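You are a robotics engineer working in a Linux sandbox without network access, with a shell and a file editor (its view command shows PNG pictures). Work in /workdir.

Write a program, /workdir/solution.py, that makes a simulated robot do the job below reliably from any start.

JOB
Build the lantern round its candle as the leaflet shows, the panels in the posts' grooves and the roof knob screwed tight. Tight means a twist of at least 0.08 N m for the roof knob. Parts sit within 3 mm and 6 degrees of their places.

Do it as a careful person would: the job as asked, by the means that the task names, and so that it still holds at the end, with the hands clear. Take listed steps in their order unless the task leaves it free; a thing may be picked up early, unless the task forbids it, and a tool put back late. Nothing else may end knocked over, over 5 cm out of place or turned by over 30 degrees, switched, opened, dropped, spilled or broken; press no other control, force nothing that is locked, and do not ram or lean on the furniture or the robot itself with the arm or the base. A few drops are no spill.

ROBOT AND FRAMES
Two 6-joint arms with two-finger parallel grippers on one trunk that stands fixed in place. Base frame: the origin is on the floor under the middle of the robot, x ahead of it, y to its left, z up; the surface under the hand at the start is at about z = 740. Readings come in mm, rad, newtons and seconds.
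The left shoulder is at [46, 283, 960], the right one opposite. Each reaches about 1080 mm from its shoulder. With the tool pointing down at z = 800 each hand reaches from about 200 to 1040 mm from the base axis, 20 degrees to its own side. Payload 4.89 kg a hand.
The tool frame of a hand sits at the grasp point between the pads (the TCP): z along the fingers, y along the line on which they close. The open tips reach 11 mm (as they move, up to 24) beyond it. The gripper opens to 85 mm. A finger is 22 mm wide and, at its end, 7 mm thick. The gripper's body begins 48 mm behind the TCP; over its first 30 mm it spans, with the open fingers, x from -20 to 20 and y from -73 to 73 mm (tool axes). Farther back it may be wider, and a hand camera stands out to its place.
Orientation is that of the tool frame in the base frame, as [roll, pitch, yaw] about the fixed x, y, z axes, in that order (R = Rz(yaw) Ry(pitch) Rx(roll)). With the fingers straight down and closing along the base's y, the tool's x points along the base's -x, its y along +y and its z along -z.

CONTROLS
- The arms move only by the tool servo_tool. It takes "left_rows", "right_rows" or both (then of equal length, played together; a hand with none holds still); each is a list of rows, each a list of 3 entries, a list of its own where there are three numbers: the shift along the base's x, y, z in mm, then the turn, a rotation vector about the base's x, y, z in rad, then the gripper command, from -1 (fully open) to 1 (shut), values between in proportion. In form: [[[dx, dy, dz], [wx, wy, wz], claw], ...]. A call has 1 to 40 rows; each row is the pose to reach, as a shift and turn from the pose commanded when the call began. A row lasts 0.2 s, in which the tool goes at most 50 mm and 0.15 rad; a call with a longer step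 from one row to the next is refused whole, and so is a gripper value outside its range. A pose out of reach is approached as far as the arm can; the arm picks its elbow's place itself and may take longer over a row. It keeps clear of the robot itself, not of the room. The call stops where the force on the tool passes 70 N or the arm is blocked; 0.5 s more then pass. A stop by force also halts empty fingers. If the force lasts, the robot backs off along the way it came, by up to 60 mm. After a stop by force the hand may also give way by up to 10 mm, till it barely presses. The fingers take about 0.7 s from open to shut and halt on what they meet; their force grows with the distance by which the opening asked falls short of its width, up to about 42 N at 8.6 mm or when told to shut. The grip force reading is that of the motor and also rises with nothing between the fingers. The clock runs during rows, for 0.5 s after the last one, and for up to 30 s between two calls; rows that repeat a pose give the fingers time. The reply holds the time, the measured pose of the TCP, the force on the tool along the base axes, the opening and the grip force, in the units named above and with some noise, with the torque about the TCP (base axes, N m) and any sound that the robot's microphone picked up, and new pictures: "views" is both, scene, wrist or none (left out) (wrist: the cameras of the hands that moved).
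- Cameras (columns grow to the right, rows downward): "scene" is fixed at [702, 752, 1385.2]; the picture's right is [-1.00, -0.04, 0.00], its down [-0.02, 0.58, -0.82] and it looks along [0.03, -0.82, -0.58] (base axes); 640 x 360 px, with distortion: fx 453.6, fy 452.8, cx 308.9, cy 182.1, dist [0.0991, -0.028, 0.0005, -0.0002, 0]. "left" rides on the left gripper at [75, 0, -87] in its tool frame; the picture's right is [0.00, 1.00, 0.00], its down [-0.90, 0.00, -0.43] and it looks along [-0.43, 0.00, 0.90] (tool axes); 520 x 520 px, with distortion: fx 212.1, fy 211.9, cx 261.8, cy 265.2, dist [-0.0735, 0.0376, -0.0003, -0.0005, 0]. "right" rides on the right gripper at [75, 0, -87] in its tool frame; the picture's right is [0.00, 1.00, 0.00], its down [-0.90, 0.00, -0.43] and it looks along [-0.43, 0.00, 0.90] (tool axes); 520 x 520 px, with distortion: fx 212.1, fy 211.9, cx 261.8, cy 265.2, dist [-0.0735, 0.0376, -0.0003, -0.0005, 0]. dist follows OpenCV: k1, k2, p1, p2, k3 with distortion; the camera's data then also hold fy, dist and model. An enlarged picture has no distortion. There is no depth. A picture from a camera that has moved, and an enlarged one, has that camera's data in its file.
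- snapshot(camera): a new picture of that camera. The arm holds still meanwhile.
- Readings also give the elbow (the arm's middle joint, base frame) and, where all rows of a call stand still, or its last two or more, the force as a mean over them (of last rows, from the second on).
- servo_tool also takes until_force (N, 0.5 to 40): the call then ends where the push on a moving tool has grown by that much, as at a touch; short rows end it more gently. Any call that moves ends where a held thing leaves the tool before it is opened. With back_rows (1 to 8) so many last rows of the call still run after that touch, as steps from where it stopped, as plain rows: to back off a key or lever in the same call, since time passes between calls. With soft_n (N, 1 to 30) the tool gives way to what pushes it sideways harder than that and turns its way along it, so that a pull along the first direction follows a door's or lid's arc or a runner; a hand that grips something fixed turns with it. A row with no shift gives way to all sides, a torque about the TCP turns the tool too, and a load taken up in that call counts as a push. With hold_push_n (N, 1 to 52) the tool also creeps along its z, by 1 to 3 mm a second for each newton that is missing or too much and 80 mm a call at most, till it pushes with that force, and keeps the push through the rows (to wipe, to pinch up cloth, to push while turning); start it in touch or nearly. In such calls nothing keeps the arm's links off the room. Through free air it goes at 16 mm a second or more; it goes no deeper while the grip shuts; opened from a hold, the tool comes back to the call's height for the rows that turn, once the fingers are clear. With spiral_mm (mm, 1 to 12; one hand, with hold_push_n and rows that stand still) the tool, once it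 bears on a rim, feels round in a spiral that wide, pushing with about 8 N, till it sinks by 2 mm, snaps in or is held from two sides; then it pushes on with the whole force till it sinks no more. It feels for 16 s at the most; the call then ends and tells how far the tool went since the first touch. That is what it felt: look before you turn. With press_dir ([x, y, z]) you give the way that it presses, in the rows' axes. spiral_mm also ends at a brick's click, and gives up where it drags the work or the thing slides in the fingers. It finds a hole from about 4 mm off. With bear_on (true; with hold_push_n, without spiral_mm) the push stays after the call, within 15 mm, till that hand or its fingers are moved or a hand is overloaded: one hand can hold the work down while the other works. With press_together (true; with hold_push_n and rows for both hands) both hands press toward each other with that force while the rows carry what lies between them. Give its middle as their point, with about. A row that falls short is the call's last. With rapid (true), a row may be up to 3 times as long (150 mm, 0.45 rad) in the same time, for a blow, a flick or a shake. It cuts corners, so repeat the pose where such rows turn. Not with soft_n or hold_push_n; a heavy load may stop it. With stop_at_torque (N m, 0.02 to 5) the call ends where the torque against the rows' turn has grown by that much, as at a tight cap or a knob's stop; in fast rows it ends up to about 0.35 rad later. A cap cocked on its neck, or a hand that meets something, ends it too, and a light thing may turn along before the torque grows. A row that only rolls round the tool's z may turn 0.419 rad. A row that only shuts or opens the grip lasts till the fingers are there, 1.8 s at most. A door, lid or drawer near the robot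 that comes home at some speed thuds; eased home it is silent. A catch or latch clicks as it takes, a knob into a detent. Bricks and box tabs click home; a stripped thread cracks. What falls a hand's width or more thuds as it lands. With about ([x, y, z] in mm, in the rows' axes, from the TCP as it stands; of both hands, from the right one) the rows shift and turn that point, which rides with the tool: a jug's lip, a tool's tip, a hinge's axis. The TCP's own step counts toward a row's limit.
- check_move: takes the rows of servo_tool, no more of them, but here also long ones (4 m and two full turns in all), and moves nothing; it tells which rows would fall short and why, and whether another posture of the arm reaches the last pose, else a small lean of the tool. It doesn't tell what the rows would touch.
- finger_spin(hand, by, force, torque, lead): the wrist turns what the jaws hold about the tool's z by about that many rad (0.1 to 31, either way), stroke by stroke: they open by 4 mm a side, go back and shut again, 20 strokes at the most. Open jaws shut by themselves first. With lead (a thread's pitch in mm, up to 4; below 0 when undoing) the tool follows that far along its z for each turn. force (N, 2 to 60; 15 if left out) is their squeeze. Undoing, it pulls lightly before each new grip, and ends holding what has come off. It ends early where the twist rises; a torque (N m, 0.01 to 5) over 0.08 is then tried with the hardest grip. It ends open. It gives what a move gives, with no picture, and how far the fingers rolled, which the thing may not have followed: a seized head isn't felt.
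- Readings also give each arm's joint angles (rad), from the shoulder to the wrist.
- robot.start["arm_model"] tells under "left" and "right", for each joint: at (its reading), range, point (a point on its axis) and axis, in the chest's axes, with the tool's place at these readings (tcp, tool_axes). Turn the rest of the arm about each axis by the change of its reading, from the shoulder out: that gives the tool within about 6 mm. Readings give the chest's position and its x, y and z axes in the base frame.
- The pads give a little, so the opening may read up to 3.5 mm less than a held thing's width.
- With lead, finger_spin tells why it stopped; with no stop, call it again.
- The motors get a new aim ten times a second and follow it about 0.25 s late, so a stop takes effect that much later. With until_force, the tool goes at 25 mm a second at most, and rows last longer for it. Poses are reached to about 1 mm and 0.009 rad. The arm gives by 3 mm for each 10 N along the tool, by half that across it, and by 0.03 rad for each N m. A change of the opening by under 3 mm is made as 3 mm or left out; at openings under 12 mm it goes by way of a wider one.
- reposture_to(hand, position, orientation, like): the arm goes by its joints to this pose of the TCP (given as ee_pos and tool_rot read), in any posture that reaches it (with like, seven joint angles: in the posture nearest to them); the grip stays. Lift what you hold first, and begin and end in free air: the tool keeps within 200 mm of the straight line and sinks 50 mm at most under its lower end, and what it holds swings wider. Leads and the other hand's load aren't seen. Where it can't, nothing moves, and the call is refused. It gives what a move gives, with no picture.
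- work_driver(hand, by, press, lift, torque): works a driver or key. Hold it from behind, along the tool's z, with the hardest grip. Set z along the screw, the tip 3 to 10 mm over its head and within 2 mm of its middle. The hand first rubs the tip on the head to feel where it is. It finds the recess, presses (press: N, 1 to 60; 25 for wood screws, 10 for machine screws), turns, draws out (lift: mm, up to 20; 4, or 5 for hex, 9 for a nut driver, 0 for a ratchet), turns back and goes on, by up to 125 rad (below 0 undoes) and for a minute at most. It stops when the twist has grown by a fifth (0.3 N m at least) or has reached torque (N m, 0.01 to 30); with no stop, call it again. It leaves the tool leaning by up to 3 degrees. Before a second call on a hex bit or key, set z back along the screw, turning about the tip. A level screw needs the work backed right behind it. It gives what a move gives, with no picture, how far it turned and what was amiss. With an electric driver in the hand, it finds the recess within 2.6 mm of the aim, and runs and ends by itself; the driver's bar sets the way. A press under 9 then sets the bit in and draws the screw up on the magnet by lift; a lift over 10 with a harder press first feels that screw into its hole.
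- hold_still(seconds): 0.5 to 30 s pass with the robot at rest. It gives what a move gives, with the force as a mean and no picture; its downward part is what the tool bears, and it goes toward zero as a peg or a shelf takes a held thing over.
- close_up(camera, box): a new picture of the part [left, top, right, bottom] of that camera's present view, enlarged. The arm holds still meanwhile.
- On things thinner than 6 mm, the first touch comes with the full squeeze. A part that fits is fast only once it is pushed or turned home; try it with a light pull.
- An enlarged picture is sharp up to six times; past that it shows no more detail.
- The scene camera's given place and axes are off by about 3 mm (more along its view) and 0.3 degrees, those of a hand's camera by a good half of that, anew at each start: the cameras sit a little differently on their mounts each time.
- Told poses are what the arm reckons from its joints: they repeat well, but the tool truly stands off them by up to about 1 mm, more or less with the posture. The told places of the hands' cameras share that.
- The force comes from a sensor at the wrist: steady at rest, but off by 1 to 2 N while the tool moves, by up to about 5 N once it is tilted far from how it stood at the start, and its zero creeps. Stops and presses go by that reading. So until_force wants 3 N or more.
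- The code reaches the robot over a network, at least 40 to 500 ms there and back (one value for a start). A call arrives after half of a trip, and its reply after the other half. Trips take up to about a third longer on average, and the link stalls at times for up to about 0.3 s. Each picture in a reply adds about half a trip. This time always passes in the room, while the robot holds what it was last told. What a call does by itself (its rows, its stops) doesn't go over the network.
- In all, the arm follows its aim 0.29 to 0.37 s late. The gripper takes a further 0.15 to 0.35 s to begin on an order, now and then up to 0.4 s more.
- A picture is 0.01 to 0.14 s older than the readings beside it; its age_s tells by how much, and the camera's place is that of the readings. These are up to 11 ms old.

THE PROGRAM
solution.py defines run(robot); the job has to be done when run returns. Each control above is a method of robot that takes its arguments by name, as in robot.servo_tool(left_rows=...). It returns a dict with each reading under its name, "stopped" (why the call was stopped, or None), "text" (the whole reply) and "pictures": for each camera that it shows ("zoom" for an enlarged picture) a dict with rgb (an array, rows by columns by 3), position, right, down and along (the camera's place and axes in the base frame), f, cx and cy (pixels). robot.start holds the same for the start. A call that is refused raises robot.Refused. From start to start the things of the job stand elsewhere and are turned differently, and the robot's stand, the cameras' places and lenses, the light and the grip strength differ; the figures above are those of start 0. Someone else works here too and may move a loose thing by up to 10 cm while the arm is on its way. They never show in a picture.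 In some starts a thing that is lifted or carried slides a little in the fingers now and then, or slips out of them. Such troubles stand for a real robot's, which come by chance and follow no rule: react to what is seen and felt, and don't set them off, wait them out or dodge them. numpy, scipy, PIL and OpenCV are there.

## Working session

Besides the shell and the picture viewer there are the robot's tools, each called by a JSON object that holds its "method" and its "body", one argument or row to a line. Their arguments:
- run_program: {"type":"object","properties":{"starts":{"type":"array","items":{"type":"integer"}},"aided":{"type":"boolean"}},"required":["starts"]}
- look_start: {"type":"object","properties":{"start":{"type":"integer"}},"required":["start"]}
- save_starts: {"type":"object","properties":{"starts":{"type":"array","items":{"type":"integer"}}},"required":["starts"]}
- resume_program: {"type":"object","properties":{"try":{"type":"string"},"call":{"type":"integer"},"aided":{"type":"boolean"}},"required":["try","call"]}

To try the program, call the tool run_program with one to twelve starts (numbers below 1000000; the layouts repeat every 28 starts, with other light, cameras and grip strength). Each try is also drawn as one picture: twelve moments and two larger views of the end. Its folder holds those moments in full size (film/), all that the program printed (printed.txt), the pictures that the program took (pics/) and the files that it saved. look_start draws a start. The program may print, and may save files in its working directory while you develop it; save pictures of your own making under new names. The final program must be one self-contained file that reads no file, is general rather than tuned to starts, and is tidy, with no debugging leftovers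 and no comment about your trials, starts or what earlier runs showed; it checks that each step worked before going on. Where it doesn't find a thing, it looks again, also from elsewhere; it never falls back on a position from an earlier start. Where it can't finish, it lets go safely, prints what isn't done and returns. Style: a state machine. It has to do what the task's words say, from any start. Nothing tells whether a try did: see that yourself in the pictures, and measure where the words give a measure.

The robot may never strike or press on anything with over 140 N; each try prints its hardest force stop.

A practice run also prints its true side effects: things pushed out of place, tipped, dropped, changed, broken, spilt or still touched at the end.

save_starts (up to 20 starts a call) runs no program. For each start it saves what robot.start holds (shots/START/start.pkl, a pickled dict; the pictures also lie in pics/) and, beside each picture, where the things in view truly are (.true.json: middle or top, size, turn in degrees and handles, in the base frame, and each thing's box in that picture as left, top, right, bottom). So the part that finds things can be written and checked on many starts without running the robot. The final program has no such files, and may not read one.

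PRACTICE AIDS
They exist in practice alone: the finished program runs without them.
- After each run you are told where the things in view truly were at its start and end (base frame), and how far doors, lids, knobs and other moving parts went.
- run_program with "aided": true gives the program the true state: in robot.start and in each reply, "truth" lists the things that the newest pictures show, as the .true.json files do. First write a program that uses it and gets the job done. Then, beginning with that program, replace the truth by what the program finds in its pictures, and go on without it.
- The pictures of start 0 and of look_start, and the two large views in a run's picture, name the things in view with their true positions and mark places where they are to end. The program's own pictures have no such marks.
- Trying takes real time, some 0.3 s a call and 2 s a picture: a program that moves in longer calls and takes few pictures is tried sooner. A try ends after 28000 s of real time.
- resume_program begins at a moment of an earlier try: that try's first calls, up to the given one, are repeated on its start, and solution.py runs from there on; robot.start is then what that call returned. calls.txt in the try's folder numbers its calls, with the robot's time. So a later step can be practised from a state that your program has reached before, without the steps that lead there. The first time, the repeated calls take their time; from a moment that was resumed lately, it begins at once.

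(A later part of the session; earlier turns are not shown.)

```bash
cd /workdir; cat src/g_bench.py
```

```text
# ---------------------------------------------------------------------------------------------
# The bench: what stands where, and the hands' moves and looks among it
# ---------------------------------------------------------------------------------------------

SURE = 0.5             # the share of its edges from which a thing counts as seen
IDLE_HAND = Shape([box((-110, -90, -330), (125, 90, 25))])
TABLE = Shape([box((-1000, -1000, -100), (1000, 1000, 0))])

# Kept out of, as seen from the board's middle: the leaflet's stand behind it and the wall to its right.
LEAFLET_FOOT = vec((235, -350, -9), (195, -220, -9), (195, 260, -9))
SURROUNDINGS = [Shape([np.r_[LEAFLET_FOOT, LEAFLET_FOOT + (156, 0, 220), LEAFLET_FOOT + (300, 0, 0)]]),
                Shape([box((-900, -800, -100), (900, -615, 900))])]


class Bench:
    def __init__(self, robot):
        self.hands = [Hand(robot, "left"), Hand(robot, "right")]
        self.things, self.lost = [], []
        self.room = [(TABLE, pose(BENCH_TOP * Z))]
        self.board = None
        self.wary = False       # after trouble, not all may stand where it is thought to
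        self.steps = leaflet()
        self.seats = [seat for step in self.steps for seat in step]

    @property
    def base(self):
        return self.seats[0].thing

    @property
    def built(self):
        return [seat.thing for seat in self.seats if seat.thing]

    def shapes(self, *without):
        return [(thing.shape, thing.where) for thing in self.things if thing not in without]

    @property
    def known(self):
        """The shapes of the things that are not lost."""
        return self.shapes(*self.lost, *self.built * (self.base in self.lost))

    @property
    def lantern(self):
        """All that is built so far, as one body."""
        return Kind("lantern", merged([(part.shape, inverse(self.base.where) @ part.where) for part in self.built]), 4)

    def obstacles(self, hand):
        idle = [(IDLE_HAND, other.tool) for other in self.hands if other is not hand]
        return self.room + self.shapes(hand.load) + idle

    def marks(self, seat):
        return np.vstack([carry(bearer.thing.where @ inverse(bearer.where), points) for bearer, points in seat.marks])

    def goal(self, seat):
        """Where a part belongs, given how the things that bear it truly stand."""
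        planned = carry(self.base.where, np.vstack([points for _, points in seat.marks]))
        return planar_fit(planned, self.marks(seat)) @ self.base.where @ seat.where

    def home(self, seat):
        return shifted(self.goal(seat), -seat.thread * Z)

    def at_seat(self, seat, part):
        """Whether a part is in or right over a seat."""
        return length(place_of(part.where - self.goal(seat))[:2]) < 20

    def in_place(self, seat, part):
        error = inverse(self.home(seat)) @ part.where
        twist = 0.0 if part.kind.sides == ROUND else wrap(yaw_of(error), 2 * math.pi / part.kind.sides)
        return length(place_of(error)) < 2.8 and max(abs(twist), tilt_of(error)) < 5 * DEG

    # Moving

    def travel(self, hand, goal):
        if distance(hand.aimed, goal) > 1.0:
            for stopover, highest in route(hand, goal, self.obstacles(hand)):
                guard = {"until_force": 18.0} if self.wary and highest > 0.5 else {}
                hand.move(stopover, step=40.0 if highest < 2 else 20.0, **guard)
                if hand.stopped or distance(hand.tool, stopover) > 10:
                    raise Trouble(f"the {hand.side} hand was held up on its way")

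    def take_up(self, hand):
        """Makes this the working hand."""
        for other in self.hands:
            if other is not hand:
                self.travel(other, other.home)
        if self.base and not hand.calibrated:
            self.calibrate(hand)

    def face(self, hand, points, liked, floor=BENCH_TOP, subjects=()):
        """Takes the hand, above a given height, to a pose near the liked one that shows the points well."""
        centre = points.mean(axis=0)
        shifts = vec((0, 0, 0), (60, 0, 0), (-60, 0, 0), (0, 70, 0), (0, -70, 0), (0, 0, 50), (0, 0, 110), (0, 0, -40))
        stances = [turned(turned(liked, lean * DEG * liked[:3, 1], centre), yaw * DEG * Z, centre)
                   for yaw in (0, 25, -25, 55, -55, 90, -90) for lean in (0, 12, -12, -25)]
        tools = np.array([shifted(stance, shift) for stance in stances for shift in shifts])
        risks = risk(hand, tools, self.obstacles(hand) + [(TABLE, pose((floor - MARGIN / 2) * Z))])
        costs = 30 * risks + distance(liked, tools)
        others, best = self.shapes(hand.load, *subjects), (30 * BARRED, None)
        for tool, cost in zip(tools[np.argsort(costs)], np.sort(costs)):
            if cost < best[0]:
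                cost += 500 * (1 - hand.sees(tool, points, others).mean())
                best = min(best, (cost, tool), key=lambda choice: choice[0])
        if best[1] is None:
            raise NoWay(f"the {hand.side} hand finds no place to look from")
        self.travel(hand, best[1])

    # Measuring

    def rests(self, kind, guess):
        """How a thing may rest near a guess: level as a rule, but a round one may hang over the board's edge."""
        if kind.sides != ROUND or guess[2, 3] > BOARD_TOP + 10:
            return [guess]
        level = pose(carry(guess, kind.shape.middle) * (1, 1, 0) + BOARD_TOP * Z, yaw_of(guess) * Z)
        at, radius = place_of(inverse(self.board) @ level)[:2], kind.shape.high[0]
        over, axis = max(zip(np.abs(at) - BOARD.shape.high[:2], range(2)))
        rests = [level] if over < 8 else []
        if -8 < over < radius:
            out, beyond = self.board[:3, axis] * np.sign(at[axis]), max(over - 2, 0)
            tilt = math.asin(9 / (radius + beyond))
            foot = shifted(level, -(kind.shape.middle[2] * out + beyond * Z) * math.sin(tilt))
            rests.append(tipped(foot, tilt * np.cross(Z, out)))
        if over > radius - 8:
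            rests.append(shifted(level, (BENCH_TOP - BOARD_TOP) * Z))
        return rests

    def fit_resting(self, view, kind, guess, spread, others):
        """The best-borne-out pose of a thing at rest near a guess, with its support."""
        yaw = 0.0 if kind.sides == ROUND else min(0.05, spread / length(kind.shape.high[:2]))
        fits = []
        for rest in self.rests(kind, guess):
            sway = 0.025 * (tilt_of(rest) > 3 * DEG)
            freedom = freedoms((spread, spread, 25 * sway if self.base else 2.0), (sway, sway, yaw))
            fits.append(locate(view, kind.shape, rest, freedom, others))
        return max(fits, key=lambda found: found[1] - 0.15 * tilt_of(found[0]))

    def fit_grooves(self, view, where, others):
        """Turns a standing post so that its grooves lie as the picture shows them."""
        tops = [locate(view, POST_TOP, where @ turn, freedoms((1, 1, 0), (0, 0, 0.03)), others)
                for turn in quarters(pose())]
        return max(enumerate(tops), key=lambda top: top[1][1] - 0.04 * bool(top[0]))

    def measure(self, view, thing, spread):
        """Fits a resting thing anew; tells whether the picture bears it out."""
        where, share = self.fit_resting(view, thing.kind, thing.where, spread, self.shapes(thing))
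        if share > SURE and thing.kind is POST and thing not in self.built:
            where = where @ pose(turn=self.fit_grooves(view, where, self.shapes(thing))[0] * QUARTER * Z)
        if share > SURE:
            thing.where = where
        return share > SURE

    def measure_lantern(self, view, spread, pivot):
        """Fits the lantern anew, most exactly at a given point; tells whether the picture bears it out.

        Where it fits far better higher or lower, that is the arm's error, and is taken out along the line of sight.
        """
        searches = [(0.0, spread, 0.0), (0.07, spread, 0.6)] + [(0.2, 7.0, 0.0)] * (spread > 1)
        choices = [(handicap, 0, freedoms((size, size, rise), (0, 0, size / 150))) for handicap, size, rise in searches]
        where, share = fit(view, self.lantern.shape, self.base.where, choices, self.shapes(*self.built), pivot)
        sight = pivot - place_of(view.camera)
        if share > SURE:
            self.move_lantern(shifted(where, sight * (self.base.where - where)[2, 3] / sight[2]))
        return share > SURE

    def move_lantern(self, where):
        motion = where @ inverse(self.base.where)
        for thing in self.built:
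            thing.where = motion @ thing.where

    def fit_load(self, hand, view, give):
        """How the load sits between the pads: as it was, swung round, or slid down by up to about give mm."""
        kind, across = hand.load.kind, unit(view.tool[:3, 1] * (1, 1, 0))
        axes = np.c_[np.cross(across, Z), across, Z]
        sway = float(kind is not KNOB)      # a ball shows no tilt
        droop = 0.06 * (kind is FRAME)      # the frame is held by one rail
        choices = [(0.0, 0, freedoms((0.6, 0.3, 0), (0, 0.005 * sway, 0), axes)),
                   (0.05, 0, freedoms((0.4 if sway else 1.5, 0.3, 0), (0, 0.06 * sway, 0), axes)),
                   (0.05, 0.4 * give, freedoms((0.7 * sway, 0.3, 0.3 * give), (0, 0.015 * sway, 0), axes)),
                   (0.12, 0.4 * give, freedoms((2 * sway, 0.3, 0.3 * give), (droop, 0.08 * sway, 0), axes))]
        return fit(view, kind.shape, view.tool @ hand.grip, choices, self.shapes(hand.load), carry(view.tool, 12 * Z))

    def measure_load(self, hand, view, felt=False):
        """Fits the load anew. Once its height was felt, only a plain slide overrules that."""
        where, share = self.fit_load(hand, view, hand.load.kind.grasp)
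        if felt and (view.tool @ hand.grip - where)[2, 3] < 2.5:
            where, share = self.fit_load(hand, view, 0.0)
        if share < 0.7 * SURE:
            raise Trouble(f"the {hand.load.kind.name} cannot be made out in the fingers")
        hand.grip = inverse(view.tool) @ where
        hand.load.where = hand.tool @ hand.grip

    def calibrate(self, hand):
        """Works out, from four views of the base, how the camera sits on its gripper."""
        top = self.base.where @ pose(30 * Z)
        outline = carry(top, square(82, 0))
        sightings = []
        for yaw, lean in (0, -15), (0, 15), (-90 * hand.sign, 0), (80 * hand.sign, -30):
            liked = hand.aiming(tool_pose(Z, yaw * DEG, lean * DEG), place_of(top), 300)
            self.face(hand, outline, liked, BOARD_TOP + 160, self.built)
            view, others = hand.look(self.base.corners, 10), self.shapes(self.base)
            where, share = locate(view, BASE.shape, self.base.where, freedoms((3.5, 3.5, 2), (0, 0, 0.02)), others)
            if share < SURE:
                raise Trouble("the base is not where it was seen")
            where = refine(view, BASE.shape, where, freedoms((3, 3, 3), (0.003, 0.003, 0.02)), others)
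            sightings.append((view.camera, inverse(view.camera) @ where @ pose(30 * Z)))

        def misfit(values):
            mount, base = pose(values[:3], values[3:6]), pose(place_of(top) + values[6:9], values[9] * Z)
            errors = [values[:3] / 1.8, values[3:6] / 0.003]
            for camera, sighting in sightings:
                seen = camera @ mount @ sighting
                errors += [place_of(seen - base) / (0.25, 0.25, 0.45), turn_between(base, seen) / (0.004, 0.004, 0.001)]
            return np.concatenate(errors)

        values = least_squares(misfit, np.r_[np.zeros(9), yaw_of(top)]).x
        hand.mount, hand.offset, hand.calibrated = hand.mount @ pose(values[:3], values[3:6]), -values[8] * Z, True
        self.move_lantern(pose(place_of(self.base.where) + values[6:9] * (1, 1, 0), values[9] * Z))

    # Searching

    def vacant(self, kind, where):
        """Whether a thing could lie there: on or by the board, and not in another's place."""
        if self.board is None:
            return True
        footprint = carry(where, np.r_[kind.shape.skin, [Z]]) * (1, 1, 0) + (BOARD_TOP + 9) * Z
        gaps = [shape.gap(carry(inverse(place), footprint), 0.0, 1.0).min() for shape, place in self.known]
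        return min(gaps) > -3 and (np.abs(place_of(inverse(self.board) @ where))[:2] < (215, 560)).all()

    def judge(self, view, kind, guess):
        """The pose that fits best near a guess, and its support, counting less where little of it is in sight."""
        others = self.known
        where, share = self.fit_resting(view, kind, guess, 5.0 if kind.sides == ROUND else 3.0, others)
        if kind is POST:
            where, share = self.fit_grooves(view, where, others)[1]
        seen = view.sees(carry(where, kind.shape.skin + Z), others).mean()
        return where, share * min(1.0, seen / 0.4)

    def confirm(self, hand, kind, guess):
        return self.judge(hand.look(carry(guess, kind.shape.corners), 12), kind, guess)

    def find(self, hand, view, kind, sure):
        """The best-borne-out pose of a thing of this kind that the picture shows, or None."""
        turn = {ROUND: 0.0, 2: math.pi}.get(kind.sides, QUARTER)
        guesses = (guess for guess in scan(view, kind.shape, pose(BOARD_TOP * Z), turn) if self.vacant(kind, guess))
        fits = sorted((self.judge(view, kind, guess) for guess in itertools.islice(guesses, 5)), key=lambda f: -f[1])
        best = None, sure
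        for guess, share in fits[:3]:
            if share > sure - 0.1 and best[1] < 0.78:
                best = max(best, self.confirm(hand, kind, guess), key=lambda f: f[1])
        return best[0]

    def wanted(self, kind):
        return kind.count - sum(thing.kind is kind and thing not in self.lost for thing in self.things)

    def lose(self, thing):
        """Counts a thing as lost; a rack and the parts in it are lost together."""
        kinds = next((pair for pair in RACKS.items() if thing.kind in pair), [thing.kind])
        spared = self.lost + self.built[1:] + [hand.load for hand in self.hands]
        self.lost += [other for other in self.things if other.kind in kinds and other not in spared]

    def note(self, kind, where):
        """Enters a thing that was found; the nearest lost one of its kind is taken to be it."""
        missing = [thing for thing in self.lost if thing.kind is kind]
        if not missing:
            self.things.append(Thing(kind, where))
            return
        thing = min(missing, key=lambda thing: length(place_of(thing.where - where)))
        self.lost.remove(thing)
        if thing is self.base:
            self.move_lantern(where)
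        else:
            thing.where = where

    def taken(self, kind, where, *without):
        return any(thing.kind is kind and length(place_of(thing.where - where)) < 10
                   for thing in self.things if thing not in without)

    def sought(self, kind):
        """A thing as it is looked for: the base with what is built on it, a rack with the parts in it."""
        if kind is BASE:
            return self.lantern
        racks = [thing for thing in self.things if thing.kind is kind]
        stock = [(PLAIN_POST if inmate is POST else inmate.shape, at) for inmate, at in kind.slots
                 if not racks or self.taken(inmate, racks[0].where @ at)]
        return Kind(kind.name, merged([(kind.shape, pose())] + stock), kind.sides) if stock else kind

    def search(self, hand, view, sure):
        """Looks through a wide picture for all that is wanted: in the racks, where it last was, then anywhere."""
        for kind in filter(self.wanted, KIT):
            if kind in RACKS and self.wanted(RACKS[kind]):
                continue
            sought = self.sought(kind)
            slots = [rack.where @ at for rack in self.things for inmate, at in rack.kind.slots if inmate is kind]
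            slots.sort(key=lambda at: length(place_of(at - view.camera)))
            for slot in slots + [thing.where for thing in self.lost if thing.kind is kind]:
                if self.wanted(kind) and not self.taken(kind, slot, *self.lost):
                    if view.sees(carry(slot, sought.shape.skin)).mean() > 0.6:
                        where, share = self.confirm(hand, sought, slot)
                        if share > sure - 0.1:
                            self.note(kind, where)
            while self.wanted(kind) and (where := self.find(hand, view, sought, sure)) is not None:
                self.note(kind, where)

    def find_board(self):
        """Finds the base, and the board that it stands on, from high over the bench."""
        for y in -200, 200, -420, 0:
            hand = self.hands[y <= 0]
            self.take_up(hand)
            self.travel(hand, tool_pose((800, y, 1085)))
            view = hand.look(box((560, y - 500, BOARD_TOP), (1030, y + 500, BOARD_TOP)))
            base = self.find(hand, view, BASE, 0.65)
            if base is not None:
                guesses = [guess for guess in scan(view, BOARD.shape, pose(BOARD_TOP * Z), 20 * DEG)
                           if (np.abs(place_of(guess - base)) < (100, 300, 10)).all()]
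                fits = [locate(view, BOARD.shape, guess, freedoms((3, 3, 0), (0, 0, 0.01)), [(BASE.shape, base)])
                        for guess in guesses[:4]]
                board, share = max(fits, key=lambda f: f[1], default=(None, 0.0))
                if share > SURE:
                    self.board, self.seats[0].thing = board, Thing(BASE, shifted(base, (BOARD_TOP - base[2, 3]) * Z))
                    self.things += [Thing(BOARD, board), self.base]
                    self.room += [(shape, board) for shape in SURROUNDINGS]
                    return self.take_up(hand)
        raise Trouble("the base is nowhere to be seen")

    def stations(self):
        """Places to look from, each with its hand: over what was lost, over the board's halves, then slantwise."""
        for thing in {thing.kind: thing for thing in self.lost}.values():
            if self.wanted(thing.kind):
                x, y, _ = place_of(inverse(self.board) @ thing.where)
                yield self.hands[int(y < 60)], (np.clip(x, -60, 30), y), 170, None
        for hand in self.hands:
            yield hand, (-10, 235 * hand.sign), 230, None
        for (x, y, yaw, lean), hand in itertools.product(
                ((80, 330, 60, -10), (-120, 300, -50, -10), (60, 110, -60, 0), (-120, 110, 40, -20)), self.hands):
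            yield hand, (x, y * hand.sign), 180, tool_pose(Z, yaw * hand.sign * DEG, lean * DEG)

    def survey(self):
        """Looks the board over, from ever new places, until everything is found."""
        for number, (hand, (x, y), half, slant) in enumerate(self.stations()):
            if not any(self.wanted(kind) for kind in KIT):
                return
            hand = next((holder for holder in self.hands if holder.load), hand)
            self.take_up(hand)
            middle = carry(self.board, (x, y, 0))
            liked = tool_pose(middle + (25, 0, 336)) if slant is None else hand.aiming(slant, middle, 380)
            with contextlib.suppress(NoWay):
                self.face(hand, middle[None], liked, BOARD_TOP + 200, self.things)
                self.search(hand, hand.look(middle + square(half, 0)), 0.72 - 0.012 * number)

    def check(self, hand, *without):
        """Takes a wide picture; a loose thing that should show in it but does not counts as lost."""
        view = hand.look(carry(hand.tool @ hand.mount, square(1000, 100)))
        for thing in self.things:
            if thing.kind is BOARD or thing in (*self.built[1:], *self.lost, *without):
                continue
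            others = self.shapes(thing, *self.built * (thing is self.base))
            in_view = view.sees(carry(thing.where, thing.shape.skin + Z), others).mean() > 0.55
            if in_view and support(view, thing.shape, thing.where, self.shapes(thing)) < SURE:
                closer = hand.look(thing.corners, 12)
                if thing is self.base:
                    seen = self.measure_lantern(closer, 3.0, place_of(thing.where))
                else:
                    seen = self.measure(closer, thing, 3.0)
                if not seen:
                    self.lose(thing)
```

```bash
cd /workdir; cat src/b_shapes.py src/c_kit.py
```

```text
# ---------------------------------------------------------------------------------------------
# Shapes
# ---------------------------------------------------------------------------------------------

def rectangle(half_x, half_y, z):
    return vec((half_x, half_y, z), (-half_x, half_y, z), (-half_x, -half_y, z), (half_x, -half_y, z))


def square(half, z, x=0.0, y=0.0):
    return rectangle(half, half, z) + (x, y, 0)


def circle(radius, z, corners=48):
    angles = np.arange(corners) * 2 * math.pi / corners
    return np.c_[radius * np.cos(angles), radius * np.sin(angles), np.full(corners, float(z))]


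def box(low, high):
    return vec(*itertools.product(*zip(low, high)))


def lathe(*profile):
    """The corners of a round solid, from its (radius, z) pairs."""
    return np.vstack([circle(radius, z) for radius, z in profile])


def loop(corners):
    return list(zip(corners, np.roll(corners, -1, axis=0)))


def cage(lower, upper):
    return loop(lower) + loop(upper) + list(zip(lower, upper))


def sample(segments, spacing):
    """Points along the segments, each with its segment's direction."""
    points, tangents = [np.zeros((0, 3))], [np.zeros((0, 3))]
    for a, b in segments:
        count = max(1, round(length(b - a) / spacing))
        points.append(a + (np.arange(count)[:, None] + 0.5) / count * (b - a))
        tangents.append(np.tile(unit(b - a), (count, 1)))
    return np.vstack(points), np.vstack(tangents)


class Shape:
    """A thing as a camera sees it: sharp edges, round outlines and the convex solids that hide them."""

    def __init__(self, solids=(), edges=(), spacing=3.0, rounds=(), hollow=False):
        self.solids, self.edges, self.spacing, self.rounds = list(solids), list(edges), spacing, list(rounds)
        hulls = self.solids + [corners[::3] for corners in self.rounds if not hollow]
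        self.planes = [np.unique(ConvexHull(corners).equations.round(6), axis=0) for corners in hulls]
        self.corners = np.vstack(hulls)
        self.low, self.high = self.corners.min(axis=0), self.corners.max(axis=0)
        self.middle = (self.low + self.high) / 2
        self.points, self.tangents = sample(self.edges, spacing)
        skin = np.r_[self.corners, self.points]
        self.skin = skin[np.unique(skin // 12, axis=0, return_index=True)[1]]

    def outline(self, eye):
        """Edge points and directions for an eye given in the shape's own frame."""
        segments = []
        for corners in self.rounds:
            seen = Rotation.align_vectors([Z], [corners.mean(axis=0) - eye])[0].apply(corners - eye)
            segments += loop(corners[ConvexHull(seen[:, :2] / seen[:, 2:]).vertices])
        points, tangents = sample(segments, self.spacing)
        return np.r_[self.points, points], np.r_[self.tangents, tangents]

    def hides(self, eye, points, skin=0.4):
        """Which sight lines from the eye to the points pass through the shape (all in its frame)."""
        hidden = np.zeros(len(points), bool)
        for planes in self.planes:
            start = planes[:, :3] @ eye + planes[:, 3] + skin
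            slope = (points - eye) @ planes[:, :3].T
            slope[np.abs(slope) < 1e-9] = 1e-9
            crossing = -start / slope
            enter = np.where(slope < 0, crossing, 0).max(axis=1)
            leave = np.where(slope > 0, crossing, 1).min(axis=1)
            hidden |= np.maximum(enter, 0) < np.minimum(leave, 1)
        return hidden

    def gap(self, points, radii, enough):
        """How far balls (in the shape's frame) stay off it at the least; below zero they cut into it."""
        gaps = length(np.maximum(np.maximum(self.low - points, points - self.high), 0))
        near = gaps - radii < enough
        depths = np.min([(points[near] @ p[:, :3].T + p[:, 3]).max(axis=1) for p in self.planes], axis=0)
        gaps[near] = np.where(gaps[near] > 0, np.maximum(gaps[near], depths), depths)
        return gaps - radii


def merged(items):
    """One shape from several, each given with its pose."""
    def gathered(name):
        return [carry(where, piece) for shape, where in items for piece in getattr(shape, name)]

    return Shape(gathered("solids"), gathered("edges"), 3.0, gathered("rounds"))


def in_sight(eye, points, blockers):
    seen = np.ones(len(points), bool)
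    for shape, where in blockers:
        back = inverse(where)
        seen[seen] = ~shape.hides(carry(back, eye), carry(back, points[seen]), -0.3)
    return seen


def fingertip(width):
    """How far the fingertips reach beyond the TCP at this opening."""
    return math.sqrt(57.2 ** 2 - (width / 2 - 5.7) ** 2) - 32.9


@functools.lru_cache
def gripper_shape(width):
    """What the gripper hides from its camera, in the tool frame."""
    tip, half = fingertip(width), max(width, 0.0) / 2
    solids = [box((-25, -45, -130), (25, 45, -62))]
    for side in (vec(1, -1, 1), vec(1, 1, 1)):
        solids.append(side * box((-11, half, tip - 38), (11, half + 8, tip)))
        solids.append(side * box((-8, half, tip - 38), (8, half + 15, tip - 6)))
        solids.append(side * np.r_[box((-14, half, tip - 48), (14, half + 27, tip - 35)),
                                   box((-20, 5, -80), (20, 55 + half * 0.45, -55))])
    return Shape(solids)


def gripper_balls(width):
    """Balls (x, y, z, radius) that stand for the fingers, the body, the camera and the flange."""
    tip, half = fingertip(width), max(width, 0.0) / 2
    finger = [(x, half + 4, tip - z, 4) for x in (-7, 0, 7) for z in (4, 11, 18, 26, 34)]
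    finger += [(x, half + 11, tip - z, 4) for x in (-4, 4) for z in (11, 19, 27, 35)]
    finger += [(0, half + 14, tip - 48, 14), (0, 42 + half / 3, -72, 19), (0, 22, -70, 22)]
    body = [(0, 0, -70, 22), (0, 0, -105, 42), (0, 0, -150, 46), (0, 0, -195, 46), (0, 0, -242, 48),
            (-50, 0, -105, 30), (48, 0, -108, 16), (80, 0, -98, 29)]
    return np.r_[vec(*finger), vec(*finger) * (1, -1, 1, 1), vec(*body)]


# ---------------------------------------------------------------------------------------------
# The kit. Each part's origin is the middle of its foot, with z up.
# ---------------------------------------------------------------------------------------------

BENCH_TOP = 740.0
BOARD_TOP = BENCH_TOP + 9
PITCH = 58.0           # from the lantern's axis to a post's or a panel's middle
ROUND = 18             # a round part counts as one with so many equal sides


def quarters(matrix):
    return [pose(turn=k * QUARTER * Z) @ matrix for k in range(4)]


def base_shape():
    edges = cage(square(82, 1.2), square(82, 30)) + loop(circle(28.8, 30))
    for x, y, _ in square(PITCH, 0):
        edges += loop(square(11.5, 30, x, y))
    return Shape([box((-82, -82, 0), (82, 82, 30))], edges)


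def post_shape():
    """A square bar with grooves in its faces +x and +y."""
    section = vec((-11, -11, 0), (11, -11, 0), (11, -3.6, 0), (6, -3.6, 0), (6, 3.6, 0), (11, 3.6, 0),
                  (11, 11, 0), (3.6, 11, 0), (3.6, 6, 0), (-3.6, 6, 0), (-3.6, 11, 0), (-11, 11, 0))
    solids = [box((-11, -11, 0), (6, 6, 140)), box((-11, -11, 0), (11, -3.6, 140)),
              box((-11, -11, 0), (-3.6, 11, 140)), box((3.6, 3.6, 0), (11, 11, 140))]
    return Shape(solids, cage(section, section + 140 * Z), 2.0)


def panel_shape():
    """A frame in the x-z plane, with two diagonal bars."""
    solids = [box((-51.5, -3, 0), (-37.5, 3, 115)), box((37.5, -3, 0), (51.5, 3, 115)),
              box((-51.5, -3, 0), (51.5, 3, 14)), box((-51.5, -3, 101), (51.5, 3, 115))]
    for side in (-1, 1):
        ends = (side * 41, 10), (-side * 41, 105)
        solids.append(vec(*[(x + dx, y, z) for x, z in ends for dx in (-5, 5) for y in (-2.5, 2.5)]))
    edges = cage(rectangle(51.5, 3, 0), rectangle(51.5, 3, 115))
    for y in (-3, 3):
        edges += [(vec(x, y, 24), vec(x, y, 91)) for x in (-37.5, 37.5)]
        edges += [(vec(-28, y, z), vec(28, y, z)) for z in (14, 101)]
    for x, z in (51.5, 0), (51.5, 115), (37.5, 115):      # held, it is seen edge on: its short edges tell the most
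        for side, y in itertools.product((-1, 1), (-1, -0.4, 0.4, 1)):
            edges.append((vec(side * x, y - 0.2, z), vec(side * x, y + 0.2, z)))
    return Shape(solids, edges)


def frame_shape():
    rails = [carry(where, box((44.3, -78, 0), (78, 78, 18))) for where in quarters(pose())]
    return Shape(rails, cage(square(78, 0), square(78, 18)) + cage(square(44.3, 1), square(44.3, 18)))


def roof_shape():
    """A plug for the frame's opening, a hipped roof, a block and the knob's stud."""
    solids = [box((-43, -43, 0), (43, 43, 8)), np.r_[square(75, 8), square(74, 12), square(22, 43.2)],
              box((-19, -19, 43), (19, 19, 61.2))]
    edges = cage(square(74, 12), square(22, 43.2)) + loop(square(75, 8)) + cage(square(19, 43.2), square(19, 61.2))
    return Shape(solids, edges, rounds=[lathe((2.8, 62), (2.8, 85.5))])


def dish_shape():
    rings = [loop(circle(radius, z, 12)) for radius in (23.4, 28) for z in (0, 17)]
    solids = [np.vstack(wall) for wall in zip(*rings)] + [lathe((26, 0), (26, 5.5))[::4]]
    edges = loop(circle(28, 17)) + loop(circle(23.75, 17)) + loop(circle(22.6, 5.5))
    return Shape(solids, edges, 2.0, [lathe((26.8, 0), (28, 1.3), (28, 17))], hollow=True)


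def candle_shape():
    wick = box((-1, -1, 70), (1, 1, 77))
    return Shape([wick], loop(circle(21.6, 69.6)), 2.0, [lathe((21.4, 0), (21.9, 0.6), (21.9, 69), (21, 70))])


def dome_shape():
    edges = loop(circle(27.05, 8.4)) + loop(circle(4.55, 14, 16))
    return Shape([], edges, 2.0, [lathe((26, 0), (27.05, 1), (27.05, 8.4), (11, 14))])


def knob_shape():
    return Shape(spacing=1.5, rounds=[lathe((9.6, 0), (13.5, 6), (14, 13), (13.55, 18), (9.3, 23), (4, 26))])


def plate(half_x, half_y, low, high, spacing=3.0):
    return Shape([box((-half_x, -half_y, low), (half_x, half_y, high))], loop(rectangle(half_x, half_y, high)), spacing)


class Kind:
    """A sort of thing: its shape, how many turns about z leave it the same, and how it is gripped.

    A hold is the point that the fingertips reach down to, with the yaw of the fingers; the
    leans, in degrees, stand in the order in which they are liked. A rack has slots for other things.
    """

    def __init__(self, name, shape, sides, count=1, width=0.0, holds=(), leans=(), slots=()):
        self.name, self.shape, self.sides, self.count, self.width, self.slots = name, shape, sides, count, width, slots
        self.opening = width + 17
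        tips = holds[0][0][2] if holds else 0.0
        self.grasp = shape.corners[length(shape.corners[:, :2]) > 8, 2].max() - tips    # how far the pads cover it
        self.rise = shape.high[2] - tips + 12                               # till the fingers are clear of it
        self.lift = 28.0 if count > 1 else 14.0                             # till it is clear of its rack or the board
        self.turns = np.array([pose(turn=k * 2 * math.pi / sides * Z) for k in range(sides)])
        grips, dislikes = [], []
        for (at, yaw), (rank, lean) in itertools.product(holds, enumerate(leans)):
            sine = math.sin(lean * DEG)
            ends = pose(at, yaw * Z) @ tool_pose((12 * sine, 0, 11 * abs(sine)), 0, lean * DEG)
            grips.append(self.turns @ ends @ pose(-fingertip(width) * Z))
            dislikes.append((4 + 300 / self.grasp ** 1.2) * rank + abs(at[0]))
        self.grips, self.dislikes = np.array(grips), np.array(dislikes)     # tool poses, by hold and by turn


LEANS = (0, 10, -10, 20, -20, 30, -30, 38, -38, 45)
FORWARD_LEANS = (10, 0, 20, -10, 30, -20, 38, -30, 45, -38)
BASE = Kind("base", base_shape(), 4)
DISH = Kind("dish", dish_shape(), ROUND, 1, 56, [((0, 0, 7), 0)], LEANS)
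CANDLE = Kind("candle", candle_shape(), ROUND, 1, 44, [((0, 0, 37), 0)], FORWARD_LEANS)
POST = Kind("post", post_shape(), 1, 4, 22, [((0, 0, 108), k * QUARTER) for k in range(4)], FORWARD_LEANS)
PANEL = Kind("panel", panel_shape(), 2, 4, 6, [((x, 0, 89), 0) for x in (0, -22, 22)], LEANS)
FRAME = Kind("top frame", frame_shape(), 4, 1, 33.7, [((0, y, 2.5), 0) for y in (-61.15, 61.15)], FORWARD_LEANS[:6])
ROOF = Kind("roof", roof_shape(), 4, 1, 38, [((0, 0, 45.5), 0)], FORWARD_LEANS[:6])
DOME = Kind("dome", dome_shape(), ROUND, 1, 53, [((0, 0, 2), 0)], LEANS[:5])
KNOB = Kind("knob", knob_shape(), ROUND, 1, 27.5, [((0, 0, 2.5), 0)], LEANS[:1])
BOARD = Kind("work board", plate(175, 450, -9, 0, 8.0), 2)
POST_RACK = Kind("post rack", plate(55, 55, 0, 20), 4, slots=[(POST, at) for at in quarters(pose((33, 33, 4)))])
PANEL_RACK = Kind("panel rack", plate(95, 62, 0, 20), 2,
                  slots=[(PANEL, pose((x, 0, 4), QUARTER * Z)) for x in (-75, -25, 25, 75)])
POST_TOP = Shape(POST.shape.solids, [edge for edge in POST.shape.edges if min(edge[0][2], edge[1][2]) > 0], 1.0)
PLAIN_POST = Shape([box((-11, -11, 0), (11, 11, 140))], cage(square(11, 0), square(11, 140)))
RACKS = {POST: POST_RACK, PANEL: PANEL_RACK}
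KIT = BASE, FRAME, PANEL_RACK, POST_RACK, ROOF, PANEL, POST, CANDLE, DOME, DISH, KNOB


class Thing:
    def __init__(self, kind, where):
        self.kind, self.shape, self.where = kind, kind.shape, where

    @property
    def corners(self):
        return carry(self.where, self.shape.corners)


class Seat:
    """A part's place, in the base's frame, with the marks on the things that bear it.

    The part goes in from depth mm above that place, and is then screwed on by thread mm more.
    """

    def __init__(self, kind, where, depth=0.0, marks=(), thread=0.0):
        self.kind, self.where, self.depth, self.marks, self.thread = kind, where, depth, marks, thread
        self.thing = None


def leaflet():
    """The seats, step by step."""
    base = Seat(BASE, pose())
    dish = Seat(DISH, pose(24 * Z), 6, [(base, circle(29, 30, 8))])
    candle = Seat(CANDLE, pose(29.5 * Z), 11.5, [(dish, circle(23.75, 41, 8))])
    posts = [Seat(POST, where, 18, [(base, carry(where, square(11.5, 18)))])
             for where in quarters(pose((-PITCH, -PITCH, 12)))]
    panels = [Seat(PANEL, where, 122, [(posts[k], carry(where, [(-52, 0, 122)])),
                                       (posts[(k + 1) % 4], carry(where, [(52, 0, 122)]))])
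              for k, where in enumerate(quarters(pose((0, -PITCH, 30))))]
    frame = Seat(FRAME, pose(146 * Z), 6, [(post, carry(post.where, [140 * Z])) for post in posts])
    roof = Seat(ROOF, pose(156 * Z), 8, [(frame, square(44.3, 164))])
    dome = Seat(DOME, pose(218 * Z), 24, [(roof, vec(242 * Z))])
    knob = Seat(KNOB, pose(238 * Z), 3.6, [(roof, vec(242 * Z))], 6)
    return [[base], [dish], [candle], posts, panels, [frame], [roof], [dome], [knob]]
```

```bash
cd /workdir; cat src/d_vision.py; cat dev/sim.py
```

```text
# ---------------------------------------------------------------------------------------------
# Seeing: shapes are fitted to the edges in the hand cameras' pictures.
# ---------------------------------------------------------------------------------------------

def camera_pose(picture):
    told = np.eye(4)
    told[:3, :3] = Rotation.from_matrix(np.c_[picture["right"], picture["down"], picture["along"]]).as_matrix()
    told[:3, 3] = picture["position"]
    return told


def lookup(image, pixels):
    """The image's values at these pixels (any shape ending in 2)."""
    flat = pixels.reshape(-1, 2).astype(np.float32)
    padded = np.resize(flat, (-(-len(flat) // 512), 512, 2))
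    values = cv2.remap(image, padded, None, cv2.INTER_LINEAR, borderMode=cv2.BORDER_REPLICATE)
    return values.reshape(padded.shape[0] * 512, -1)[:len(flat)].reshape(pixels.shape[:-1] + (-1,))


def edge_field(image, blur):
    """Each pixel's edge as strength * (cos, sin) of twice its normal's angle; soft shadows count little."""
    def tensor(sigma):
        smooth = cv2.GaussianBlur(image, (0, 0), sigma)
        dx, dy = (cv2.Sobel(smooth, cv2.CV_32F, *order) / 8 for order in ((1, 0), (0, 1)))
        return (dx * dx).sum(axis=2), (dy * dy).sum(axis=2), (dx * dy).sum(axis=2)

    xx, yy, xy = tensor(0.9)
    wide = tensor(2.7)
    sharp = np.maximum(np.sqrt(xx + yy) - np.sqrt(wide[0] + wide[1]) - 0.3, 0)
    field = np.dstack([xx - yy, 2 * xy]) * (sharp / (sharp + 2.0) / (xx + yy + 1e-6))[..., None]
    return cv2.GaussianBlur(field, (0, 0), blur) * max(1.0, math.hypot(blur, 1.2) / 1.2) if blur > 0.3 else field


class View:
    """An enlarged (hence undistorted) picture, its camera and the things that may stand in the way."""

    def __init__(self, picture, tool, mount, blockers):
        self.rgb = np.asarray(picture["rgb"], np.float32)
        self.image = cv2.GaussianBlur(16 * np.sqrt(self.rgb + 8), (0, 0), 0.7)
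        self.f, self.centre = picture["f"], vec(picture["cx"], picture["cy"])
        self.tool, self.camera, self.blockers = tool, tool @ mount, blockers

    def project(self, points):
        local = carry(inverse(self.camera), points)
        depth = np.maximum(local[..., 2], 1.0)
        return self.centre + self.f * local[..., :2] / depth[..., None], depth

    def inside(self, pixels, border=3):
        return ((pixels > border) & (pixels < vec(*self.rgb.shape[1::-1]) - 1 - border)).all(axis=-1)

    def sees(self, points, others=()):
        seen = self.inside(self.project(points)[0])
        seen[seen] = in_sight(place_of(self.camera), points[seen], self.blockers + list(others))
        return seen

    def trace(self, shape, where, others=()):
        """The visible edge points of a shape: their places, pixels, picture normals and mm per pixel."""
        eye = carry(inverse(where), place_of(self.camera))
        points, tangents = shape.outline(eye)
        free = ~shape.hides(eye, points)
        points, tangents = carry(where, points[free]), tangents[free] @ where[:3, :3].T
        pixels, depth = self.project(points)
        along = self.project(points + tangents)[0] - pixels
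        keep = self.sees(points, others) & (length(along) * depth / self.f > 0.12)
        return points[keep], pixels[keep], unit(along[keep, ::-1] * (-1, 1)), depth[keep] / self.f

    def leverage(self, points, normals, grain, pivot):
        """How far (in mm) edge points seem to move along their normals with each part of a twist about a pivot."""
        pixels = self.project(points)[0]
        slopes = np.stack([((self.project(points + 0.1 * axis)[0] - pixels) * normals).sum(axis=1) * 10 * grain
                           for axis in (X, Y, Z)], axis=1)
        return np.c_[slopes, np.cross(points - pivot, slopes)]

    def peaks(self, pixels, normals, reach, count=4):
        """The strongest edges along each normal: their offsets in pixels and strengths from 0 to 1."""
        steps = np.arange(-reach - 2, reach + 3)
        across = normals[:, ::-1] * (-1, 1)
        grid = pixels[:, None] + steps[:, None] * normals[:, None]
        profile = sum(lookup(self.image, grid + k * across[:, None]) for k in (-2, -0.7, 0.7, 2)) / 4
        slope = length(profile[:, 2:] - profile[:, :-2]) / 2
        left, middle, right = slope[:, :-2], slope[:, 1:-1], slope[:, 2:]
        offsets = steps[2:-2] + 0.5 * (left - right) / np.minimum(left - 2 * middle + right, -1e-6)
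        nearby = cv2.dilate(slope.astype(np.float32), np.ones((1, 7), np.uint8))[:, 1:-1]
        strength = np.where((middle > left) & (middle >= right) & (middle > 0.4 * nearby), middle, 0)
        best = np.argsort(-strength, axis=1)[:, :count]
        strength = np.maximum(np.take_along_axis(strength, best, axis=1) - 1.0, 0)
        return np.clip(np.take_along_axis(offsets, best, axis=1), -reach, reach), strength / (strength + 2.5)


def nudged(where, twist, pivot):
    return shifted(turned(where, twist[3:], pivot), twist[:3])


def match(view, shape, where, others, reach, pivot):
    """Edge candidates for a shape: how each point moves with a twist about the pivot, offsets, strengths."""
    points, pixels, normals, grain = view.trace(shape, where, others)
    if not len(points):
        return np.zeros((0, 6)), np.zeros((0, 4)), np.zeros((0, 4)), grain
    offsets, strengths = view.peaks(pixels, normals, int(np.clip(reach / np.median(grain), 4, 60)))
    return view.leverage(points, normals, grain, pivot), offsets * grain[:, None], strengths, grain


def importance(rows):
    """Weights for edge points, given how they move with a twist: one counts more if it tells what no other does."""
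    rows = rows * (1, 1, 1, 0.02, 0.02, 0.02)
    say = (rows * np.linalg.solve(rows.T @ rows + 0.3 * np.eye(6), rows.T).T).sum(axis=1)
    return 0.4 / max(len(rows), 1) + 0.6 * say / max(say.sum(), 1e-9)


def support(view, shape, where, others=()):
    """The share of a shape's visible edges that the picture bears out."""
    rows, offsets, strengths, grain = match(view, shape, where, others, 1.0, carry(where, shape.middle))
    near = np.abs(offsets) < np.maximum(1.3 * grain, 0.35)[:, None]
    return importance(rows) @ np.minimum((strengths * near).max(axis=1, initial=0) * 3, 1)


def refine(view, shape, guess, freedom, others=(), reach=2.0, pivot=None, start=None):
    """Fits a pose to the edges near it. The freedom's columns are the twists expected of the guess."""
    pivot = carry(guess, shape.middle) if pivot is None else pivot
    amount = np.zeros(freedom.shape[1]) if start is None else start.copy()
    for window in (reach, reach / 2, reach / 4, 0.0):
        rows, offsets, strengths, grain = match(view, shape, nudged(guess, freedom @ amount, pivot), others,
                                                1.5 * window + 0.8, pivot + (freedom @ amount)[:3])
        rows, step = rows @ freedom, np.zeros_like(amount)
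        for width in window * vec(0.7, 0.6, 0.5, 0.4, 0.35):
            sigma = np.maximum(width, np.maximum(0.8 * grain, 0.15))
            weights = strengths * np.exp(-0.5 * ((offsets - (rows @ step)[:, None]) / sigma[:, None]) ** 2)
            weights *= (shape.spacing / 8 / np.maximum(0.5 * grain, 0.15) ** 2 / (weights.sum(axis=1) + 0.15))[:, None]
            normal = rows.T @ (weights.sum(axis=1)[:, None] * rows) + np.eye(len(amount))
            step = np.linalg.solve(normal, rows.T @ (weights * offsets).sum(axis=1) - amount)
        amount += step
    return nudged(guess, freedom @ amount, pivot)


def freedoms(shift=(0, 0, 0), turn=(0, 0, 0), axes=np.eye(3)):
    """Expected errors along and about three axes (the columns of axes), as twists."""
    columns = [np.r_[axis * size, 0, 0, 0] for axis, size in zip(axes.T, shift) if size]
    columns += [np.r_[0, 0, 0, axis * size] for axis, size in zip(axes.T, turn) if size]
    return np.array(columns).T


def locate(view, shape, guess, freedom, others=(), pivot=None):
    """Searches up to twice the freedom around a guess; gives the best pose and its support."""
    pivot = carry(guess, shape.middle) if pivot is None else pivot
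    points, _, normals, grain = view.trace(shape, guess, others)
    if len(points) <= 5:
        return guess, 0.0
    travel = vec(*[np.sqrt(((twist[:3] + np.cross(twist[3:], points - pivot)) ** 2).sum(axis=1).mean())
                   for twist in freedom.T])
    stride = 0.7
    while np.prod(2 * np.floor(2 * travel / stride) + 1) > 4000:
        stride *= 1.1
    amounts = vec(*itertools.product(*[np.arange(-(2 * t // stride), 2 * t // stride + 1) * stride / max(t, 1e-9)
                                       for t in travel]))
    twists = amounts @ freedom.T
    turns = Rotation.from_rotvec(twists[:, 3:]).as_matrix()
    weights = importance(view.leverage(points, normals, grain, pivot))
    pick = np.searchsorted(weights.cumsum(), np.linspace(0.002, 0.998, 150) * weights.sum())
    pixels = view.project((points[pick] - pivot) @ turns.transpose(0, 2, 1) + pivot + twists[:, None, :3])[0]
    field = lookup(edge_field(view.image, 0.4 * stride / np.median(grain)), pixels)
    nx, ny = normals[pick].T
    agreement = (field[..., 0] * (nx * nx - ny * ny) + field[..., 1] * 2 * nx * ny) * view.inside(pixels)
    scores = np.clip(agreement, -0.2, 0.8).mean(axis=1) - 0.004 * (amounts ** 2).sum(axis=1)
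    best = guess, -1.0
    for _ in range(3):
        top = np.argmax(scores)
        if scores[top] > -np.inf:
            found = refine(view, shape, guess, freedom, others, max(1.2, stride), pivot, amounts[top])
            best = max(best, (found, support(view, shape, found, others)), key=lambda result: result[1])
            scores[length((amounts - amounts[top]) * travel) < 1.8 * stride] = -np.inf
    return best


def fit(view, shape, guess, choices, others, pivot):
    """Tries searches from the narrowest on: each is a handicap, a drop from the guess and a freedom.

    A wider one has to be better by its handicap.
    """
    best, bar = (guess, 0.0), -1.0
    for handicap, drop, freedom in choices:
        if bar + handicap < 1:
            where, share = locate(view, shape, shifted(guess, -drop * Z), freedom, others, pivot - drop * Z)
            if share - handicap > bar:
                best, bar = (where, share), share - handicap
    return best


def scan(view, shape, stance, turn, cell=2.0):
    """Poses of a shape in one stance, anywhere in a picture, the likeliest first."""
    eyes = carry(inverse(stance), place_of(stance) + circle(100, 500, 4))
    points, tangents = shape.outline(eyes.mean(axis=0))
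    keep = np.all([~shape.hides(eye, points) for eye in eyes], axis=0) & (np.abs(tangents @ stance[2, :3]) < 0.1)
    points, tangents = points[keep] @ stance[:3, :3].T, tangents[keep] @ stance[:3, :3].T
    xs, ys = (place_of(view.camera)[k] + np.arange(-half, half, cell / 2) for k, half in ((0, 400), (1, 560)))
    floor = np.dstack([*np.meshgrid(xs, ys, indexing="ij"), np.full((len(xs), len(ys)), stance[2, 3])])
    levels, fields = points[:, 2].round(), {}
    for level in np.unique(levels):
        if (levels == level).mean() > 0.08:
            field = edge_field(lookup(view.image, view.project(floor + level * Z)[0]), 1.6)[::2, ::2]
            coarse = floor[::8, ::8] + level * Z
            seen = cv2.erode(view.sees(coarse.reshape(-1, 3)).reshape(coarse.shape[:2]).astype(np.float32), None)
            fields[level] = field * cv2.resize(seen, field.shape[1::-1])[..., None]
    radius = length(points[:, :2]).max()
    half = int(radius / cell) + 2
    best, yaws = np.zeros((len(xs) // 2, len(ys) // 2), np.float32), 0.0
    for yaw in np.linspace(-turn / 2, turn / 2, math.ceil(turn * radius / 3.5) + 1):
        cells = (carry(pose(turn=yaw * Z), points)[:, :2] / cell).round().astype(int) + half
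        phase = (tangents @ (1, 1j, 0) * np.exp(1j * yaw)) ** 2
        score, channels = 0.0, enumerate((phase.real, -phase.imag))
        for (level, field), (channel, weight) in itertools.product(fields.items(), channels):
            kernel = np.zeros((2 * half + 1,) * 2, np.float32)
            np.add.at(kernel, tuple(cells[levels == level].T), weight[levels == level] / len(points))
            score += cv2.filter2D(field[..., channel], -1, kernel, borderType=cv2.BORDER_CONSTANT)
        best, yaws = np.maximum(best, score), np.where(score > best, yaw, yaws)
    peaks = np.argwhere((best == cv2.dilate(best, np.ones((7, 7), np.uint8))) & (best > 0.35 * best.max()))
    return [pose(floor[2 * i, 2 * j], yaws[i, j] * Z) @ shifted(stance, -place_of(stance))
            for i, j in sorted(peaks, key=lambda peak: -best[tuple(peak)])]
from lib import *
import lib
class Kin(FakeRobot):
    def __init__(s,n):
        super().__init__(n); s.r=dict(s.start); s.calls=0; s.pics=0; s.b=None; s.worst=(99,''); s.tilt=(0,'')
    def servo_tool(s,until_force=None,**k):
        (key,rows),=k.items(); side=key[:-5]; s.calls+=1
        prev=np.zeros(6)
        for a,w,c in rows:
            cur=np.r_[a,w]; assert length((cur-prev)[:3])<=50 and length((cur-prev)[3:])<=.15; prev=cur
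        a,w,c=rows[-1]; r=s.r; r['stopped']=None; a=vec(*a)
        h=[h for h in s.b.bench.hands if h.side==side][0]
        if until_force and h.load and a[2]<0:
            floor=s.b.seat.depth*(s.now=='sound')
            if s.b.height()+a[2]<floor: a[2]=floor-s.b.height(); r['stopped']='touch'
        if h.load and s.now!='pick':
            sl=h.posture(shifted(tipped(h.tool,w),a)[None])[0][0]; s.worst=min(s.worst,(round(sl),s.now+h.load.kind.name)); s.tilt=max(s.tilt,(round(tilt_of(h.load.where)/DEG),s.now+h.load.kind.name))
        r[side+'_ee_pos']=r[side+'_ee_pos']+a
        r[side+'_tool_rot']=(Rotation.from_rotvec(w)*Rotation.from_euler('xyz',r[side+'_tool_rot'])).as_euler('xyz')
        r[side+'_grip_width']=s.b.part.kind.width if c==1 else (1-c)/2*85
        return dict(r)
    def finger_spin(s,**k): s.r['text']='torque asked for'; s.r['stopped']=None; s.r[k['hand']+'_grip_width']=36; return dict(s.r)
class V: pass
def look(self,*a,**k):
    self.robot.pics+=1; v=V(); v.tool=self.tool; v.camera=self.tool@self.mount; return v
Hand.look=look
Bench.measure=Bench.measure_lantern=lambda *a,**k:True
Bench.measure_load=Bench.check=lambda *a,**k:None
Bench.fit_resting=lambda s,v,k,g,*a:(g,1.0)
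V.trace=lambda *a:[[]]
Bench.search=lambda self,hand,view,sure: setattr(self,'things',self.things+[t for t in self.truth if t not in self.things and (t.where[1,3]>self.base.where[1,3]+60)==(hand.sign>0)])
def calibrate(self,hand):
    top=self.base.where@pose(30*Z)
    for yaw,lean in (0,-15),(0,15),(-90*hand.sign,0),(80*hand.sign,-30):
        self.face(hand,carry(top,square(82,0)),hand.aiming(tool_pose(Z,yaw*DEG,lean*DEG),place_of(top),300),BOARD_TOP+160,self.built)
        if VERB: print('   cal',hand.side,tp(hand.tool))
    hand.calibrated=True
Bench.calibrate=calibrate
def tp(T):
    y=T[:3,1]; yaw=math.atan2(-y[0],y[1]); R=pose(turn=-yaw*Z)@T
    return f'{place_of(T).round().astype(int)} yaw {yaw/DEG:.0f} lean {math.atan2(R[0,2],-R[2,2])/DEG:.0f}'
VERB=os.environ.get('V')
_route=route
def route(hand,goal,obs):
    t=time.time(); r=_route(hand,goal,obs)
    if VERB=='2': print('      route',hand.side,[(tp(a),round(float(b),1)) for a,b in r],f'{time.time()-t:.1f}s')
    return r
lib.route=route
def simulate(n):
    r=Kin(n); b=r.b=Builder(r); bench=b.bench; T=true_things(n)
    bench.truth=T+[Thing(POST_RACK,shifted(T[1].where,(110,195,0))),Thing(PANEL_RACK,shifted(T[1].where,(70,365,0)))]
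    def fb():
        h=bench.hands[1]; bench.take_up(h); bench.travel(h,tool_pose((800,-200,1085)))
        bench.board=T[0].where; bench.seats[0].thing=T[1]; bench.things+=T[:2]; bench.room+=[(s,bench.board) for s in SURROUNDINGS]; bench.take_up(h)
    bench.find_board=fb
    state=b.begin; t0=time.time(); out=[]
    while state:
        name=r.now=state.__name__
        try: state=state()
        except Trouble as e: print(n,'TROUBLE in',name,b.part and b.part.kind.name,e); break
        if name=='choose' and state==b.view_seat:
            h=b.hand; a=b.part.where@b.plan.place_grip; g=bench.goal(b.seat)@b.plan.place_grip
            rk=risk(h,np.array([a,g]),bench.room+bench.shapes(b.part),b.part.kind.opening); sl=h.posture(np.array([a,g,shifted(bench.goal(b.seat),3*Z)@entries(b.seat,b.plan.place_grip)[0][0]@b.plan.place_grip]))[0]
            out.append(f'{b.part.kind.name[:2]}:{h.side[0]}{rk.max():.0f}/{sl.min():.0f}'+(f"L{tp(g).split()[-1]}" if abs(int(tp(g).split()[-1]))>20 else '')+'T'*int(b.plan.tip.any()))
            if VERB: print(b.part.kind.name,h.side,tp(a),'->',tp(g),rk,sl)
        if VERB and name in('view_seat','sight','survey'): print('   ',name,tp((b.hand or bench.hands[1]).tool))
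    print(n,r.worst,r.tilt,' '.join(out),flush=True)
for n in sys.argv[1:]: simulate(int(n))
```

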